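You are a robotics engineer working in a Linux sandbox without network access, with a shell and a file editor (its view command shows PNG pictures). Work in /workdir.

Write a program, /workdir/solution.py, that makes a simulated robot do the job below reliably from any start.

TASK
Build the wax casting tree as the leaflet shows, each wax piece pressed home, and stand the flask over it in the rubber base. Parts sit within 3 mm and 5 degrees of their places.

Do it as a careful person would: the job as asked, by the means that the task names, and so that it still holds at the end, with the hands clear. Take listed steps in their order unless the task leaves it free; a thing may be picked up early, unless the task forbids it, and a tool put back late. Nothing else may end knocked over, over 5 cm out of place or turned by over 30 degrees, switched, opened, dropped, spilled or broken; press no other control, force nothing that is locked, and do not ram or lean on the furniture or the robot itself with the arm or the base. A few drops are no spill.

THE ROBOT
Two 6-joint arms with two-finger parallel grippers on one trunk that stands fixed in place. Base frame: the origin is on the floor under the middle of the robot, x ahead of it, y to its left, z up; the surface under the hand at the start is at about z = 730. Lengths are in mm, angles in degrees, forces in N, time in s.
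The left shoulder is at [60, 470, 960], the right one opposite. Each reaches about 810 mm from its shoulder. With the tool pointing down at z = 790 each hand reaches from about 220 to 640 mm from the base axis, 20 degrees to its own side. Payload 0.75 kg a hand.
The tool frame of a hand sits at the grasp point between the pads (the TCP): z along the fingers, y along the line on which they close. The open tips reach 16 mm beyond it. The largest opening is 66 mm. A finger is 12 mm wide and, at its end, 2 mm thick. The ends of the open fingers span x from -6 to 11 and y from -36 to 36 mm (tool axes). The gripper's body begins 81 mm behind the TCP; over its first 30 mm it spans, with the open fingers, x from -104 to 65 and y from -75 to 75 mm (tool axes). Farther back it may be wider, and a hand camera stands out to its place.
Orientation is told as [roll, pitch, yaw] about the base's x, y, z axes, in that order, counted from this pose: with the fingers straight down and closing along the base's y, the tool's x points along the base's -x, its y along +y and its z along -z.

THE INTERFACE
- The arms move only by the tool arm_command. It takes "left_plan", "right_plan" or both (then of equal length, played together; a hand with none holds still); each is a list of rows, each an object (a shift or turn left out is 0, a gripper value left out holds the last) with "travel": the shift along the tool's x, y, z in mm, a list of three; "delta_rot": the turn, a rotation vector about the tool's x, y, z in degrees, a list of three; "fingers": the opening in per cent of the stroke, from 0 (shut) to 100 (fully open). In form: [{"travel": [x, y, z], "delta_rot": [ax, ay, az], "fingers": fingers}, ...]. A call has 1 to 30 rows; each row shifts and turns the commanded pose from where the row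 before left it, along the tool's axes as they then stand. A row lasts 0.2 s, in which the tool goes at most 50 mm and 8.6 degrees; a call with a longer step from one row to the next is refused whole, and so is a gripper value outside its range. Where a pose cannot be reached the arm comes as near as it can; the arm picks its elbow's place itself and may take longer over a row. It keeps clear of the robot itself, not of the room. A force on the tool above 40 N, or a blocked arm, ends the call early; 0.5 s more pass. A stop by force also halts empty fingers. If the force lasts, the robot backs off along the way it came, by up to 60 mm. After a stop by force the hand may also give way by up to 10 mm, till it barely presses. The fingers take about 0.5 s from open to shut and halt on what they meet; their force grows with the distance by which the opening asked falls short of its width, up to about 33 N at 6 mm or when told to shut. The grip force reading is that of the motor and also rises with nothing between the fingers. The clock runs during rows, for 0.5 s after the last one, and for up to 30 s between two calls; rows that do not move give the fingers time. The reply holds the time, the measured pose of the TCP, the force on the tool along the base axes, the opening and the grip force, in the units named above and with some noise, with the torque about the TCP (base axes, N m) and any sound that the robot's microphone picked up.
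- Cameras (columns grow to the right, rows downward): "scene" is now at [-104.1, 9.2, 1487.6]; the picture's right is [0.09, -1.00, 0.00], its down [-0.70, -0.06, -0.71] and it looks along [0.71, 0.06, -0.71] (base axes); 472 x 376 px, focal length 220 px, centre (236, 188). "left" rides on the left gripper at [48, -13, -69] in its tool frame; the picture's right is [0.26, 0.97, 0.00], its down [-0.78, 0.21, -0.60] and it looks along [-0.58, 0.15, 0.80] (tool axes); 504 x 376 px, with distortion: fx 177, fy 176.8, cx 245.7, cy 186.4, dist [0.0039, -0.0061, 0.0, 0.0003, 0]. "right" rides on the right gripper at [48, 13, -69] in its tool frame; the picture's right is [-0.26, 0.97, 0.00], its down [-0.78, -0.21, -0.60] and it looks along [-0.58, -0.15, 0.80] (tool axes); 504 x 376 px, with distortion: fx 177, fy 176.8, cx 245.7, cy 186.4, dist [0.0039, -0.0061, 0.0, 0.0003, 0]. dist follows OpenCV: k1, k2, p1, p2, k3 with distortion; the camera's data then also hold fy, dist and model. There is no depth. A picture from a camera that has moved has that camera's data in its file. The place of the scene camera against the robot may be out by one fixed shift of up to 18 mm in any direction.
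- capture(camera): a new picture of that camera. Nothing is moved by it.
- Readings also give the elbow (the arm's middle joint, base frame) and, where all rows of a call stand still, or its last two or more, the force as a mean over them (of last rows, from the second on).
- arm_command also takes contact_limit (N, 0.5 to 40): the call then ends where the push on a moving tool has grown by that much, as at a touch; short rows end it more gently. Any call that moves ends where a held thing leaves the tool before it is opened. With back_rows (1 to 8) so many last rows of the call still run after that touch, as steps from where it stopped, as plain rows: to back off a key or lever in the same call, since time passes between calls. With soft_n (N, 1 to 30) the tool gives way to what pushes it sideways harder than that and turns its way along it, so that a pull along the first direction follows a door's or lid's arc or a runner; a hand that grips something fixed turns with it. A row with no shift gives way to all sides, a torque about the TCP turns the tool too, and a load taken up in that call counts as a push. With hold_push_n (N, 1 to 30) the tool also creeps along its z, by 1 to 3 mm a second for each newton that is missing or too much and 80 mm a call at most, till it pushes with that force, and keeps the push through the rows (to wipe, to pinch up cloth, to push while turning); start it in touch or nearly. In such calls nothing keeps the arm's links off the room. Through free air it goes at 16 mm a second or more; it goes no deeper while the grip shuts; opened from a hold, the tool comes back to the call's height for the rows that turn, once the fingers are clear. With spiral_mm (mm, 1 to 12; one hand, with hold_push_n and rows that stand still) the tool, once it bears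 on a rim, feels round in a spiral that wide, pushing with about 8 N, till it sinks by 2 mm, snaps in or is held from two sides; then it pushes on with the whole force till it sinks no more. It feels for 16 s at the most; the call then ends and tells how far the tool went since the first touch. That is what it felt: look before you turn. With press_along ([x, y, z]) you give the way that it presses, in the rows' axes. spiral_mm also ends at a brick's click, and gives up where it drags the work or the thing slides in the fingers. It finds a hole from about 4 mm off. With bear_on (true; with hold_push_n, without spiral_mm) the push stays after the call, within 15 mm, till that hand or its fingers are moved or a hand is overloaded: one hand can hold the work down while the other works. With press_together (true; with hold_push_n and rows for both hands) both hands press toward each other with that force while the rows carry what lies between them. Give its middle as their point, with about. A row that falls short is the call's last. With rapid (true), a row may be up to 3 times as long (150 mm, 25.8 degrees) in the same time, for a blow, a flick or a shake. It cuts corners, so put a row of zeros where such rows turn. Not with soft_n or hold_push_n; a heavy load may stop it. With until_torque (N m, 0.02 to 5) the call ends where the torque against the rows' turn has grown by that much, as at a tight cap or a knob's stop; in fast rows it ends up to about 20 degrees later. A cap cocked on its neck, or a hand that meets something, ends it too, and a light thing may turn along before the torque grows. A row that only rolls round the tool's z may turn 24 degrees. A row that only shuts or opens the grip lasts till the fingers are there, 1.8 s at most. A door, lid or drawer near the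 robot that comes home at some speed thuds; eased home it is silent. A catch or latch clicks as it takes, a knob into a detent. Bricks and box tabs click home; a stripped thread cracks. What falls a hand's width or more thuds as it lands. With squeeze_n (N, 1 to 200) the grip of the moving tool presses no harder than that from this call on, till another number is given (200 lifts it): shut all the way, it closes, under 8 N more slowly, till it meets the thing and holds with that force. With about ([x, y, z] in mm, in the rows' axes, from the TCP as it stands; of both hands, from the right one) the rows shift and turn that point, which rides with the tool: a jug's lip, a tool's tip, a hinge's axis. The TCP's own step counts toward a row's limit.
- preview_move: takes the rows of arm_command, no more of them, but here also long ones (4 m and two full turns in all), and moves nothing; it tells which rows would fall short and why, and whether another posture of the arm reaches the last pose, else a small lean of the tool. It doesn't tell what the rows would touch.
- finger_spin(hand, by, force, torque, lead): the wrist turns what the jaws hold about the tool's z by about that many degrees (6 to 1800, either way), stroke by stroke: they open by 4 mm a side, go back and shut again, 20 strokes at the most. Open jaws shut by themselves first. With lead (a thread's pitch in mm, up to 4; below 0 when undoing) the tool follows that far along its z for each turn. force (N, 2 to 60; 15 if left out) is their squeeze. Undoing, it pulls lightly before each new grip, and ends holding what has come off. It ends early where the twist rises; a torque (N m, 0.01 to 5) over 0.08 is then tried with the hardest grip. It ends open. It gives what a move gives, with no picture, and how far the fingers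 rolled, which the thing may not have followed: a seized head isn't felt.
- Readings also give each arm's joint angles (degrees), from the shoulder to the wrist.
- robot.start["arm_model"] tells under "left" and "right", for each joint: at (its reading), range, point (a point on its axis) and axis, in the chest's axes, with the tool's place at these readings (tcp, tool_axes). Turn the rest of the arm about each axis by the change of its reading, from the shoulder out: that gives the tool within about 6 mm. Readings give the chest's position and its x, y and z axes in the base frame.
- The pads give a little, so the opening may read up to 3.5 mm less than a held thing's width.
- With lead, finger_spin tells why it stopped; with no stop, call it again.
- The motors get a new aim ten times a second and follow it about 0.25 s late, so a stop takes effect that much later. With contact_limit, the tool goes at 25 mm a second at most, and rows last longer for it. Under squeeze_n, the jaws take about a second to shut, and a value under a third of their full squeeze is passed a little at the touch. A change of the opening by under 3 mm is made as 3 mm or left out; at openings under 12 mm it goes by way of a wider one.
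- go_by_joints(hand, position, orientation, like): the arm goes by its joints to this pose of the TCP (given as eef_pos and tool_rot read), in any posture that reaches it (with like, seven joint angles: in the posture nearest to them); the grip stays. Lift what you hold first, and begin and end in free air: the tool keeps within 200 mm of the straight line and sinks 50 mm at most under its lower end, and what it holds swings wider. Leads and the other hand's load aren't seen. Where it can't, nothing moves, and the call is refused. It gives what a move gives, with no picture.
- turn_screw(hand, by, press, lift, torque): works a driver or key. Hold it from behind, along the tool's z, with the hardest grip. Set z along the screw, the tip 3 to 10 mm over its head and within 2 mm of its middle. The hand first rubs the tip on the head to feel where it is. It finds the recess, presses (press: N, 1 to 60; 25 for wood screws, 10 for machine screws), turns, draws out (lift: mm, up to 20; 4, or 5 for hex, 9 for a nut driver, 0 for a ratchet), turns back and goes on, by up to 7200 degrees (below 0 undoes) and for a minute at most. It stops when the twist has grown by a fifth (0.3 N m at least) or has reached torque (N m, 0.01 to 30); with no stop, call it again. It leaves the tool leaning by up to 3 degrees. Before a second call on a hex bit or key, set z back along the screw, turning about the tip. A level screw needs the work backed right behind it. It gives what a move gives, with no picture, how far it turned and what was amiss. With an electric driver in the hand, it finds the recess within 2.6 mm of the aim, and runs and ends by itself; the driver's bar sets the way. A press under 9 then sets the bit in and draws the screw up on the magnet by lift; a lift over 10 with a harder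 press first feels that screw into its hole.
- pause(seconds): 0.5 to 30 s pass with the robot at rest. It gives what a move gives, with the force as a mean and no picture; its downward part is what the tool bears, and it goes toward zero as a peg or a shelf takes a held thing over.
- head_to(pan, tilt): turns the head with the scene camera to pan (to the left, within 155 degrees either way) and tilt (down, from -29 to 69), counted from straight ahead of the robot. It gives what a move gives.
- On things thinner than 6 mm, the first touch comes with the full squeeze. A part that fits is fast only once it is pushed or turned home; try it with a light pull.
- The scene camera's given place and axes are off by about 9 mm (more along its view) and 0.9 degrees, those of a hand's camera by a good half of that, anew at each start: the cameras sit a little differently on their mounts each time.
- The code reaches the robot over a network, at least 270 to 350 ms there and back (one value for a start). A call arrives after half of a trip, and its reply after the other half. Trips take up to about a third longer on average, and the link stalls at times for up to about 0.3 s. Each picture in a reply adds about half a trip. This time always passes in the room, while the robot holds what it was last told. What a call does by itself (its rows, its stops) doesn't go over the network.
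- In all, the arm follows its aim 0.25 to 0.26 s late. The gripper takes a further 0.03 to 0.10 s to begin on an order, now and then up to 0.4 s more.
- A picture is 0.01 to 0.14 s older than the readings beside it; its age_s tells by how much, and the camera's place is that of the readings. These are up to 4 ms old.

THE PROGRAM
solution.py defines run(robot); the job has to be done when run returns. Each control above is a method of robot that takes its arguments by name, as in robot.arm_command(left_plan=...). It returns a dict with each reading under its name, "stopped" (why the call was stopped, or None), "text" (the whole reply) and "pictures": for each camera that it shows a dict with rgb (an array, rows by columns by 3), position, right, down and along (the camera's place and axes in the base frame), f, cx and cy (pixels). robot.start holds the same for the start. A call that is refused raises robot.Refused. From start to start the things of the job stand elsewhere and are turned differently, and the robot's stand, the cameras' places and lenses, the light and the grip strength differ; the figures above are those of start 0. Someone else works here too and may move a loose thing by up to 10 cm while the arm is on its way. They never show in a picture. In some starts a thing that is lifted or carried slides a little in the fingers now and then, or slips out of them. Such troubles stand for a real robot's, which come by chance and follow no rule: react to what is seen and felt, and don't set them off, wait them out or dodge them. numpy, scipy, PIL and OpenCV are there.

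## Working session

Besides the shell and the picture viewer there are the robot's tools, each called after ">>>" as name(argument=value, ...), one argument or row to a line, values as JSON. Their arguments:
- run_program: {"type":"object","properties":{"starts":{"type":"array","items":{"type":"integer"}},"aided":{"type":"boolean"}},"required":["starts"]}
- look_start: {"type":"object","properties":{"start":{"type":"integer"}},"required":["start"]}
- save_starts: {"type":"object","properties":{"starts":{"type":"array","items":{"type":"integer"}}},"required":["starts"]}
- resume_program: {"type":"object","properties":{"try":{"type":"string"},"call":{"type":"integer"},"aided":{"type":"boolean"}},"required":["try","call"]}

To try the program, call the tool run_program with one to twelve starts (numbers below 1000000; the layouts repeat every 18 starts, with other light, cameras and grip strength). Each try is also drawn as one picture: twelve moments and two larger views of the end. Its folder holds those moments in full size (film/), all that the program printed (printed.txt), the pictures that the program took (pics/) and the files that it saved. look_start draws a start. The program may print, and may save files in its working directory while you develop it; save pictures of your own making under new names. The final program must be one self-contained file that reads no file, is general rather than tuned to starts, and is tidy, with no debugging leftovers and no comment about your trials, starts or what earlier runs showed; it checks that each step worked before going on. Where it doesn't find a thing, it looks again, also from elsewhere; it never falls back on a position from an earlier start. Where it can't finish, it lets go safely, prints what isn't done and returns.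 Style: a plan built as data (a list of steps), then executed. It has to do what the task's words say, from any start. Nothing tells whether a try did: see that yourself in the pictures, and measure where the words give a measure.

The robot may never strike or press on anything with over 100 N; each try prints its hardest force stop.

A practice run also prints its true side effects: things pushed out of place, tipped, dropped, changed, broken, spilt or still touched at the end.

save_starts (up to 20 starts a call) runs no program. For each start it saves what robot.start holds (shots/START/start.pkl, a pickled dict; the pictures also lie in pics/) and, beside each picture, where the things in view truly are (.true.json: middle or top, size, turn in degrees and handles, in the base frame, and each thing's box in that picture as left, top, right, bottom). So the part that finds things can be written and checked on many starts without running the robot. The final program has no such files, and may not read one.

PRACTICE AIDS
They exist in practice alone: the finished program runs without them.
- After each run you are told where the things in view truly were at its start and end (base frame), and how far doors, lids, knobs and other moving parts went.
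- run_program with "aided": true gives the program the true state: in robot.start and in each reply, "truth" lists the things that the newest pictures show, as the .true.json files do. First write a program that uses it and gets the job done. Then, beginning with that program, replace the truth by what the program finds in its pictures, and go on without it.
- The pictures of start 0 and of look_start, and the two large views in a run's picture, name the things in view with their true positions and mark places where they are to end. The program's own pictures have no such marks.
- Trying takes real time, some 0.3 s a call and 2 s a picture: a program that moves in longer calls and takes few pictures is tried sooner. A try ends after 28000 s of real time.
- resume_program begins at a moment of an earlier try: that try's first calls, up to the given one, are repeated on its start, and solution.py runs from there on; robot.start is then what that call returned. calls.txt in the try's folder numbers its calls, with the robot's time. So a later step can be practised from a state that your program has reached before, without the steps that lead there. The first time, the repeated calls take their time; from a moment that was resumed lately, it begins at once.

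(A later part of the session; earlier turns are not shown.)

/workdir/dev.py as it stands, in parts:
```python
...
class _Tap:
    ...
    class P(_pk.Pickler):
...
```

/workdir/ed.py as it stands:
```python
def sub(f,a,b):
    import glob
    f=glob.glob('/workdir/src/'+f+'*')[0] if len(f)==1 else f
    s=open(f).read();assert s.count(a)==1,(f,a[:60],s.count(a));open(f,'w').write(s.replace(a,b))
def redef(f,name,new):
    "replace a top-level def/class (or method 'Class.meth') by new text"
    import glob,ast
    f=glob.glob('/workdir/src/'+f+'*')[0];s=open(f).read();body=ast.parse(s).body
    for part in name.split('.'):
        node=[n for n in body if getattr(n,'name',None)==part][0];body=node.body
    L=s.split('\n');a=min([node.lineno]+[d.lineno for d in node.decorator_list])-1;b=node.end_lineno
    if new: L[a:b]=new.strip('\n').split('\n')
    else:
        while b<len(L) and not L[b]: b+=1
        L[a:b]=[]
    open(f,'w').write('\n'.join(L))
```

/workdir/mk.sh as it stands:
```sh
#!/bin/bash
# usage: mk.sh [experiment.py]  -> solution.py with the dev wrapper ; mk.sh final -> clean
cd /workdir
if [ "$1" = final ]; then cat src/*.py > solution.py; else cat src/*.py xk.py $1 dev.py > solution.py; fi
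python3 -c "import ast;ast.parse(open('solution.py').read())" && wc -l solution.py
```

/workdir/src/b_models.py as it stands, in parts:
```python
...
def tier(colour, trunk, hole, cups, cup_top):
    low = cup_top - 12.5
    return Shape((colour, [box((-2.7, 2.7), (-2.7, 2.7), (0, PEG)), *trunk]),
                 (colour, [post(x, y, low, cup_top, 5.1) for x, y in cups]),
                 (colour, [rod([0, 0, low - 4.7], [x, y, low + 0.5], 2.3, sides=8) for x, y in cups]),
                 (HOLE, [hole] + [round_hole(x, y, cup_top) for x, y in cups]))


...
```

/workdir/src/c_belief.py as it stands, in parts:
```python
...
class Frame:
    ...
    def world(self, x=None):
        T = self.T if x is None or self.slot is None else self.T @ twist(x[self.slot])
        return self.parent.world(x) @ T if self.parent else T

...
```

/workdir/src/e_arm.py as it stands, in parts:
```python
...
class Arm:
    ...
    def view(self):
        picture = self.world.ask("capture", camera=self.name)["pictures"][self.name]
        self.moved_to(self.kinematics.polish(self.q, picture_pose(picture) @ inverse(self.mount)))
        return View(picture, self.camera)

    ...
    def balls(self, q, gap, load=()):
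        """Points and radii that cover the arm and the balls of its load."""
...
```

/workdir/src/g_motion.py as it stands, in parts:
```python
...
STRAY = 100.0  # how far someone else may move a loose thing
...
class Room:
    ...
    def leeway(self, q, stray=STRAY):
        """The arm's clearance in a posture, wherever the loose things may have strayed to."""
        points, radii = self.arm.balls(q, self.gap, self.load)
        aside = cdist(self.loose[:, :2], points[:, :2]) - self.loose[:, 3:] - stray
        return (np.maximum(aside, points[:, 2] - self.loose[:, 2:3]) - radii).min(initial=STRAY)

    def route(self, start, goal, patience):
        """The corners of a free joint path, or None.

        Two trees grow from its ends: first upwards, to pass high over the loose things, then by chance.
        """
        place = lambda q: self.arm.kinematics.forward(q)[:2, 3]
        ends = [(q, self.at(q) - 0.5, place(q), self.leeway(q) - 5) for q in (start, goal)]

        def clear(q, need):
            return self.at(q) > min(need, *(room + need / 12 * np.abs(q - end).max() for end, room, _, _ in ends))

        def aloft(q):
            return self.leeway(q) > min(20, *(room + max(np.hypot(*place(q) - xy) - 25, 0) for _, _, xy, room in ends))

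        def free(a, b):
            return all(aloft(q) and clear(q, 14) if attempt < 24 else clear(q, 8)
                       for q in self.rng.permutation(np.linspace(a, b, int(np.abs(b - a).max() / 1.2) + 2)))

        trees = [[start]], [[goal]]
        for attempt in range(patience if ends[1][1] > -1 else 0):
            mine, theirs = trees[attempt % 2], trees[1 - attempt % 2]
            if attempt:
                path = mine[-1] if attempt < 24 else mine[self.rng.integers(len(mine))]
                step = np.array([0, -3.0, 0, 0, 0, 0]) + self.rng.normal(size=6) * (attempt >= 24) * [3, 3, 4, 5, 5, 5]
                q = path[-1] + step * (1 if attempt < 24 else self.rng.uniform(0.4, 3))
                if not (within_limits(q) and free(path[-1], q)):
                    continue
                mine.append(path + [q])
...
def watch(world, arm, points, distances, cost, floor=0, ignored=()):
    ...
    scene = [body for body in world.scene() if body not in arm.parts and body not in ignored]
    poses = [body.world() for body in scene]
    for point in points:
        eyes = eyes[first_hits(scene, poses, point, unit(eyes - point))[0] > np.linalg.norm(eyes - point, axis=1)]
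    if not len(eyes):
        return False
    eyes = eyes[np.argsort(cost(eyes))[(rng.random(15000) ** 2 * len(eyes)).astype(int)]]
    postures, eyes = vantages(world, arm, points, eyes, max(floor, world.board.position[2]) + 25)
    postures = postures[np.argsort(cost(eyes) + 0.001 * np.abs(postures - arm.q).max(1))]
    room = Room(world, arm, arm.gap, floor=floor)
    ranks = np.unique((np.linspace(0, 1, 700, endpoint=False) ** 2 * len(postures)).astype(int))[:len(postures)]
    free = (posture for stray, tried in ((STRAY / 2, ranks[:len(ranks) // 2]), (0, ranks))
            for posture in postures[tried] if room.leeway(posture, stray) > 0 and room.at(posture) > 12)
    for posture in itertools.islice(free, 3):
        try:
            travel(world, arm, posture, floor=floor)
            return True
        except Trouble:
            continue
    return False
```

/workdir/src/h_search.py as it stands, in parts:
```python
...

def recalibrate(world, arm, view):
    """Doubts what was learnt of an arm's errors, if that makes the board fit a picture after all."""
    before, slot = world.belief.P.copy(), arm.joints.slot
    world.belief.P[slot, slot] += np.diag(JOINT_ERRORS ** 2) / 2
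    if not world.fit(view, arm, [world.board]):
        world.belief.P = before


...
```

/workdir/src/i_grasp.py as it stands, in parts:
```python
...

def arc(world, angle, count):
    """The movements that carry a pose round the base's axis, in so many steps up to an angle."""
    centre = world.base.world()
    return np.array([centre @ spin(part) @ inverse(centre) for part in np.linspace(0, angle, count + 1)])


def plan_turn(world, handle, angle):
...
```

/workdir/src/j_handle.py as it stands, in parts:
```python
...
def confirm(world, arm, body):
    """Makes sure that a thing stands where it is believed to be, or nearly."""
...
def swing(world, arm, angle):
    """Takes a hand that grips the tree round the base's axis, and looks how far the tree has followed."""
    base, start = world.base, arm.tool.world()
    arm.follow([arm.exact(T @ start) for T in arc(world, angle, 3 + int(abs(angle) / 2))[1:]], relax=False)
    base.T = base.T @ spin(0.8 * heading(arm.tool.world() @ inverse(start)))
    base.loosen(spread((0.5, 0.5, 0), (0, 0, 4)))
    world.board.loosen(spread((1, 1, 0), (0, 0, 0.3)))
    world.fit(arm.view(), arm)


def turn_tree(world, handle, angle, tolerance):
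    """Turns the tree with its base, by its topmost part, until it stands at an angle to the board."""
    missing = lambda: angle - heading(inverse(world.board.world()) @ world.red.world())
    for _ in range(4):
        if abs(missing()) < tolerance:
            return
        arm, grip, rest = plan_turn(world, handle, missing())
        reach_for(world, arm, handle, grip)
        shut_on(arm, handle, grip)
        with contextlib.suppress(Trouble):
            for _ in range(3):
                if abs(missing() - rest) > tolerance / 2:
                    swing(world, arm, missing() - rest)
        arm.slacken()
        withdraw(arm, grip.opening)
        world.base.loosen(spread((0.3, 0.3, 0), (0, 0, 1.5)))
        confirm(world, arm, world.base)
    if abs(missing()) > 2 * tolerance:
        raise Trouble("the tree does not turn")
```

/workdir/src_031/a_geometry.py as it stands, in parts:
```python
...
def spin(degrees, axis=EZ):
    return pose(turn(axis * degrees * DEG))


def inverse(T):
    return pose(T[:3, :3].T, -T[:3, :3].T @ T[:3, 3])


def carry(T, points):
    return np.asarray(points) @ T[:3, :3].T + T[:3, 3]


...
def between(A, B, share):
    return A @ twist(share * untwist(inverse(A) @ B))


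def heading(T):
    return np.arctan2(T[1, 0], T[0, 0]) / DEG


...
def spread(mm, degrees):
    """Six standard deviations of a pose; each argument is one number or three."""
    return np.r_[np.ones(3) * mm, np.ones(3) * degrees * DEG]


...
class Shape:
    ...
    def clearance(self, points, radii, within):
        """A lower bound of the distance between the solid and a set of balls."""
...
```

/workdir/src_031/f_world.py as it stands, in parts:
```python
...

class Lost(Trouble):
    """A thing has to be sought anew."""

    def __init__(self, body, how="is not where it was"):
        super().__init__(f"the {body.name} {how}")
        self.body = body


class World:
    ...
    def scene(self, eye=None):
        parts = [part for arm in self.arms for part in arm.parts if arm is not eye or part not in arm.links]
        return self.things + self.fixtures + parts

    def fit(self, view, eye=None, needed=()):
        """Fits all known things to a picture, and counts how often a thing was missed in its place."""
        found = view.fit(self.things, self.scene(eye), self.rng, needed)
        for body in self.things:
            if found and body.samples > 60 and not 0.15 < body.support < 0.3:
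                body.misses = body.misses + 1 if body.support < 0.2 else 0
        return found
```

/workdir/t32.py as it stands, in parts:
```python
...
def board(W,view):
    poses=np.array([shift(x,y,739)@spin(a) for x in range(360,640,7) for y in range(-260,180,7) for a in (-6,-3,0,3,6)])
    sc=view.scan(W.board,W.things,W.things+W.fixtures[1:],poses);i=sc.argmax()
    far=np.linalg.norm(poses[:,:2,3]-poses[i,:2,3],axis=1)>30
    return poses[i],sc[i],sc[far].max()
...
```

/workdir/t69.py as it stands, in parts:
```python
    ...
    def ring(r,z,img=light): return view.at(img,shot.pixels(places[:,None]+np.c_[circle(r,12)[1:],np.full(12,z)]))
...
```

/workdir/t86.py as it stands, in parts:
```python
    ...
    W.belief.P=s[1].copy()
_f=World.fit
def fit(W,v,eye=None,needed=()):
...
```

```bash
cd /workdir && export OMP_NUM_THREADS=1 OPENBLAS_NUM_THREADS=1; python3 - <<'E'
from ed import *
redef('f','World.fit','''
    def fit(self, view, eye=None, needed=()):
        """Fits all known things to a picture, and counts how often a thing was missed in its place."""
        found = view.fit(self.things, self.scene(eye), self.rng, needed)
        tree = max([self.base] + [tier for tier in (self.red, self.green) if tier.placed], key=lambda body: body.samples)
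        if tree.samples > 60 and tree.support < 0.35:
            found |= self.refit(view, eye, self.base, KNOCK, [tree, *needed])
        for body in self.things:
            if found and body.samples > 60 and not 0.15 < body.support < 0.3:
                body.misses = body.misses + 1 if body.support < 0.2 else 0
        return found

    def refit(self, view, eye, node, sigma, needed):
        """Fits a picture again with more doubt about one node; the doubt stays only if that helps."""
        before = self.belief.P.copy()
        self.belief.P[node.slot, node.slot] += np.diag(sigma ** 2)
        found = view.fit(self.things, self.scene(eye), self.rng, needed)
        if not found:
            self.belief.P = before
        return found
''')
sub('f','''
class Lost(''','''
KNOCK = spread((4, 4, 3), (3, 3, 6))  # how far the base may be jolted in its ring


class Lost(''')
redef('h','recalibrate','')
sub('h','recalibrate(world, arm, view)','world.refit(view, arm, arm.joints, 0.7 * JOINT_ERRORS, [world.board])')
redef('g','Room.at','''
    def gaps(self, q, within=15):
        """The arm's clearance in a posture from each solid and, last, from the floor."""
        points, radii = self.arm.balls(q, self.gap, self.load)
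        gaps = np.minimum(np.r_[(cdist(self.bounds[:, :3], points) - radii).min(1) - self.bounds[:, 3],
                                (points[:, 2] - radii).min() - self.floor], within)
        for i in np.flatnonzero(gaps[:-1] < within):
            shape, T, margin = self.solids[i]
            gaps[i] = shape.clearance(carry(T, points), radii + margin, within)
        return gaps

    def at(self, q, within=15):
        return -np.inf if np.isnan(q).any() else self.gaps(q, within).min()
''')
sub('g','''        ends = [(q, self.at(q) - 0.5, place(q), self.leeway(q) - 5) for q in (start, goal)]

        def clear(q, need):
            return self.at(q) > min(need, *(room + need / 12 * np.abs(q - end).max() for end, room, _, _ in ends))
''','''        ends = [(q, self.gaps(q, 20) - 0.5, place(q), self.leeway(q) - 5) for q in (start, goal)]

        def clear(q, need):
            eased = np.minimum(*(gaps + need / 12 * np.abs(q - end).max() for end, gaps, _, _ in ends))
            return (self.gaps(q, 20) > np.minimum(need, eased)).all()
''')
sub('g','''aloft(q) and clear(q, 14) if attempt < 24 else clear(q, 8)''','''aloft(q) and clear(q, 16) if attempt < 24 else clear(q, 16 - attempt / 40)''')
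sub('g','''if ends[1][1] > -1 else''','''if ends[1][1].min() > -1 else''')
sub('g','''    free = (posture for stray, tried in ((STRAY / 2, ranks[:len(ranks) // 2]), (0, ranks))
            for posture in postures[tried] if room.leeway(posture, stray) > 0 and room.at(posture) > 12)
''','''    free = (posture for stray, need, tried in ((STRAY / 2, 17, ranks[:len(ranks) // 2]), (0, 12, ranks))
            for posture in postures[tried] if room.leeway(posture, stray) > 0 and room.at(posture, 18) > need)
''')
sub('g','''    postures = postures[np.argsort(cost(eyes) + 0.001 * np.abs(postures - arm.q).max(1))]
''','''    effort = np.abs(postures - arm.q).max(1) + 5 * np.maximum(np.abs(postures[:, 3]) - 90, 0)
    postures = postures[np.argsort(cost(eyes) + 0.001 * effort)]
''')
redef('i','arc','''
def arc(world, angle, count):
    """The movements that turn the base through an angle in so many steps, and leave it level in its ring."""
    start, goal = world.base.world(), world.board.world() @ spin(heading(world.base.T) + angle)
    return np.array([between(start, goal, share) @ inverse(start) for share in np.linspace(0, 1, count + 1)])
''')
sub('j','''    for _ in range(4):
        if abs(missing()) < tolerance:
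            return
''','''    for _ in range(4):
        if abs(missing()) < tolerance and world.base.T[2, 3] < 1.5:
            return
''')
sub('j','''                if abs(missing() - rest) > tolerance / 2:
''','''                if abs(missing() - rest) > tolerance / 2 or world.base.T[2, 3] > 1.5:
''')
sub('j','''        confirm(world, arm, world.base)
''','''        world.fit(arm.view(), arm)
''')
E
cat t40.py | head -40; cat t41b.py
```

```text
from fake import *
import fake,env
LAY={0:((470,70),(-103,-5,-173),(96,-51,56),(18,-157)),1:((420,-80),(-130,-103,120,28),(-51,-270,89),(42,-158)),3:((420,-80),(-70,-114,-6),(-80,-340,102,54),(74,-167)),4:((520,-180),(46,-295,86),(50,-144,179),(-174,9)),5:((470,70),(-80,-260,90,38),(-172,-56,86),(11,-299)),6:((570,20),(31,-131,17),(-128,48,78),(39,-280)),7:((570,-30),(-174,-216,-170),(-162,15,-52),(-3,-260)),8:((470,-30),(-156,-174,-125),(-173,-10,145),(9,-221)),9:((470,-80),(-161,-273,-53),(-156,-28,178),(-5,-239)),10:((470,20),(-202,-150,38,38),(-109,14,130),(30,-285)),11:((520,-130),(-46,-290,52),(61,-235,-1),(-158,19)),12:((470,-30),(-137,29,-168),(-19,-321,-56),(-6,-177)),13:((420,20),(-120,-277,146,28),(40,-308,161),(31,-133)),14:((420,-30),(-121,-203,-68),(-116,-11,33),(69,-280)),15:((470,-130),(-29,-240,153),(107,-80,137),(-133,-20)),16:((470,-80),(102,37,-169),(-136,-284,-116),(-11,-285)),17:((470,20),(-127,-351,-129,38),(-85,-199,-81),(13,-303))}
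G=env.__dict__;G['FLASK_WEIGHT']=0
def fit(s,wanted,scene,rng,needed=()):
    for b in wanted: b.support,b.samples,b.footing=.8,100,1
    return True
View.fit=fit
def trial(n,verbose=True):
    r=Fake(n);W=World(r);b,red,green,fl=LAY[n];W.board.T=shift(*b,739)
    for body,p in((W.red,red),(W.green,green),(W.flask,(*fl,0))):
        T=spin(p[2])@spin(p[3] if len(p)>3 else 0,unit(np.array([1,1.,0])) if body is W.red else EX);body.T=shift(p[0],p[1],-carry(T,body.shape.corners)[:,2].min()-(9 if p[0]<-190 or p[1]<-335 else 0))@T
    W.things=[W.board,W.base]+[x for v in W.stock.values() for x in v];W.fixtures+=[W.body(k,W.board,np.eye(4)) for k in('table','leaflet')]
    cur={};log=[]
    def wrap_(name,f):
        o=G[name];G[name]=lambda *a,**k:f(o,*a,**k);return o
    def shut(o,arm,body,grip): r.width=lambda h:grip.width;return o(arm,body,grip)
    def ins(o,world,m):
        cur['m']=m;g=m.grip;q=m.arm.exact(m.seat.world()@spin(m.turn)@g.hold)
        log.append('%s%s t%d%s s%.0f b%.0f%s'%(m.arm.name[0].upper(),m.body.name,angle_between(-g.hold[:3,2],EZ)+.5,' k%d'%g.askew if g.askew else ' EDGE' if g.width>15 else '',q[1],q[4],' RELAY' if m.seat.parent is W.board else ''));return o(world,m)
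    def obs(o,world,arm,seat):
        ok=o(world,arm,seat);log[-1]+=' o%d'%np.linalg.norm(world.other(arm).camera.position-seat.world()[:3,3]) if ok else ' NOOBS';return ok
    def ent(o,m):
        if m.seat.snaps: return o(m)
        m.arm.slide(m.goal(0))
    old={k:wrap_(k,f) for k,f in(('enter',ent),('shut_on',shut),('insert',ins),('post_observer',obs))}
    def after(h):
        m=cur.get('m')
        if m and m.arm.held and m.arm.name==h:
            T=r.K[h].forward(r.q[h])@m.body.T;p=carry(inverse(m.seat.world()),T[:3,3])
            if p[2]<1 and np.hypot(*p[:2])<15: return 'snap'
    r.after=after;t0=time.time();clear_hands(W)
    try:
        for what,act,args in make_plan(W)[2:]:
            act(W,*args)
            if act in (G['take_stance'],G['turn_tree']): log.append('TURN %.0f'%heading(W.base.T))
    except Trouble as e:
        log.append('FAIL '+what+': '+str(e))
    G.update(old);print(n,'cpu %.0f sim %.0f calls %d pics %d'%(time.time()-t0,r.t,r.calls,r.pics),'; '.join(log),flush=True)
if __name__=='__main__':
from t40 import *
import t40
R=Room.route;stat=[]
def route(s,a,b,p):
    n=[0];c=R(s,a,b,p)
    if c:
        path=np.vstack([np.linspace(x,y,12) for x,y in zip(c,c[1:])]);rnd=any(abs(np.delete(x-y,1)).max()>1e-6 for x,y in list(zip(c,c[1:]))[:1]+list(zip(c,c[1:]))[-1:]) and len(c)>2
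        stat.append((len(c),sum(abs(np.delete(x-y,1)).max()>1e-6 for x,y in zip(c,c[1:])),p))
    else: stat.append((0,0,p))
    return c
Room.route=route
for n in sys.argv[1:]:
    stat.clear();trial(int(n));print('   routes',len(stat),'none',sum(s[0]==0 for s in stat),'straight',sum(s[0]==2 for s in stat),'random',sum(s[1]>1 for s in stat))
```

```bash
cd /workdir && export OMP_NUM_THREADS=1 OPENBLAS_NUM_THREADS=1; time (python3 t41b.py 0 1 3 4 5 6 7 8 9 > o1.txt 2>&1 & python3 t41b.py 10 11 12 13 14 15 16 17 > o2.txt 2>&1; wait); cat o1.txt o2.txt | awk '/routes/{print; next}{n=gsub(/NOOBS/,"NOOBS"); r=gsub(/RELAY/,"RELAY"); print $1,$2,$3,$4,$5,$6,$7,"noobs",n,"relay",r, (/FAIL/?substr($0,index($0,"FAIL")):""), (/Trying|Error/?$0:"")}' | paste - - | cut -c1-220
```

```text
0 cpu 28 sim 811 calls 232 noobs 0 relay 0  	   routes 48 none 4 straight 18 random 6
1 cpu 31 sim 909 calls 262 noobs 0 relay 0  	   routes 50 none 5 straight 15 random 2
3 cpu 33 sim 813 calls 228 noobs 0 relay 0  	   routes 50 none 5 straight 15 random 4
4 cpu 32 sim 945 calls 254 noobs 0 relay 1  	   routes 63 none 10 straight 21 random 2
5 cpu 24 sim 745 calls 215 noobs 0 relay 0  	   routes 46 none 3 straight 25 random 3
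6 cpu 32 sim 951 calls 274 noobs 0 relay 1  	   routes 51 none 3 straight 16 random 2
7 cpu 27 sim 940 calls 261 noobs 0 relay 1  	   routes 55 none 5 straight 12 random 3
8 cpu 19 sim 799 calls 229 noobs 0 relay 0  	   routes 48 none 4 straight 15 random 2
9 cpu 24 sim 930 calls 265 noobs 0 relay 0  	   routes 52 none 5 straight 18 random 3
10 cpu 27 sim 773 calls 220 noobs 0 relay 0  	   routes 48 none 4 straight 16 random 3
11 cpu 39 sim 1112 calls 302 noobs 0 relay 4  	   routes 74 none 11 straight 23 random 6
12 cpu 33 sim 831 calls 235 noobs 0 relay 0  	   routes 48 none 4 straight 17 random 4
13 cpu 31 sim 803 calls 227 noobs 0 relay 0  	   routes 50 none 5 straight 19 random 2
14 cpu 32 sim 846 calls 243 noobs 0 relay 0  	   routes 48 none 4 straight 16 random 3
15 cpu 35 sim 1037 calls 281 noobs 0 relay 2  	   routes 68 none 11 straight 16 random 10
16 cpu 26 sim 956 calls 272 noobs 0 relay 0  	   routes 52 none 5 straight 17 random 6
17 cpu 22 sim 793 calls 222 noobs 0 relay 0  	   routes 48 none 4 straight 19 random 3
real	4m11.940s
user	8m2.399s
sys	0m10.476s
```

```bash
cd /workdir && ./mk.sh xt.py && cp -r src src_035
```

```text
2265 solution.py
```

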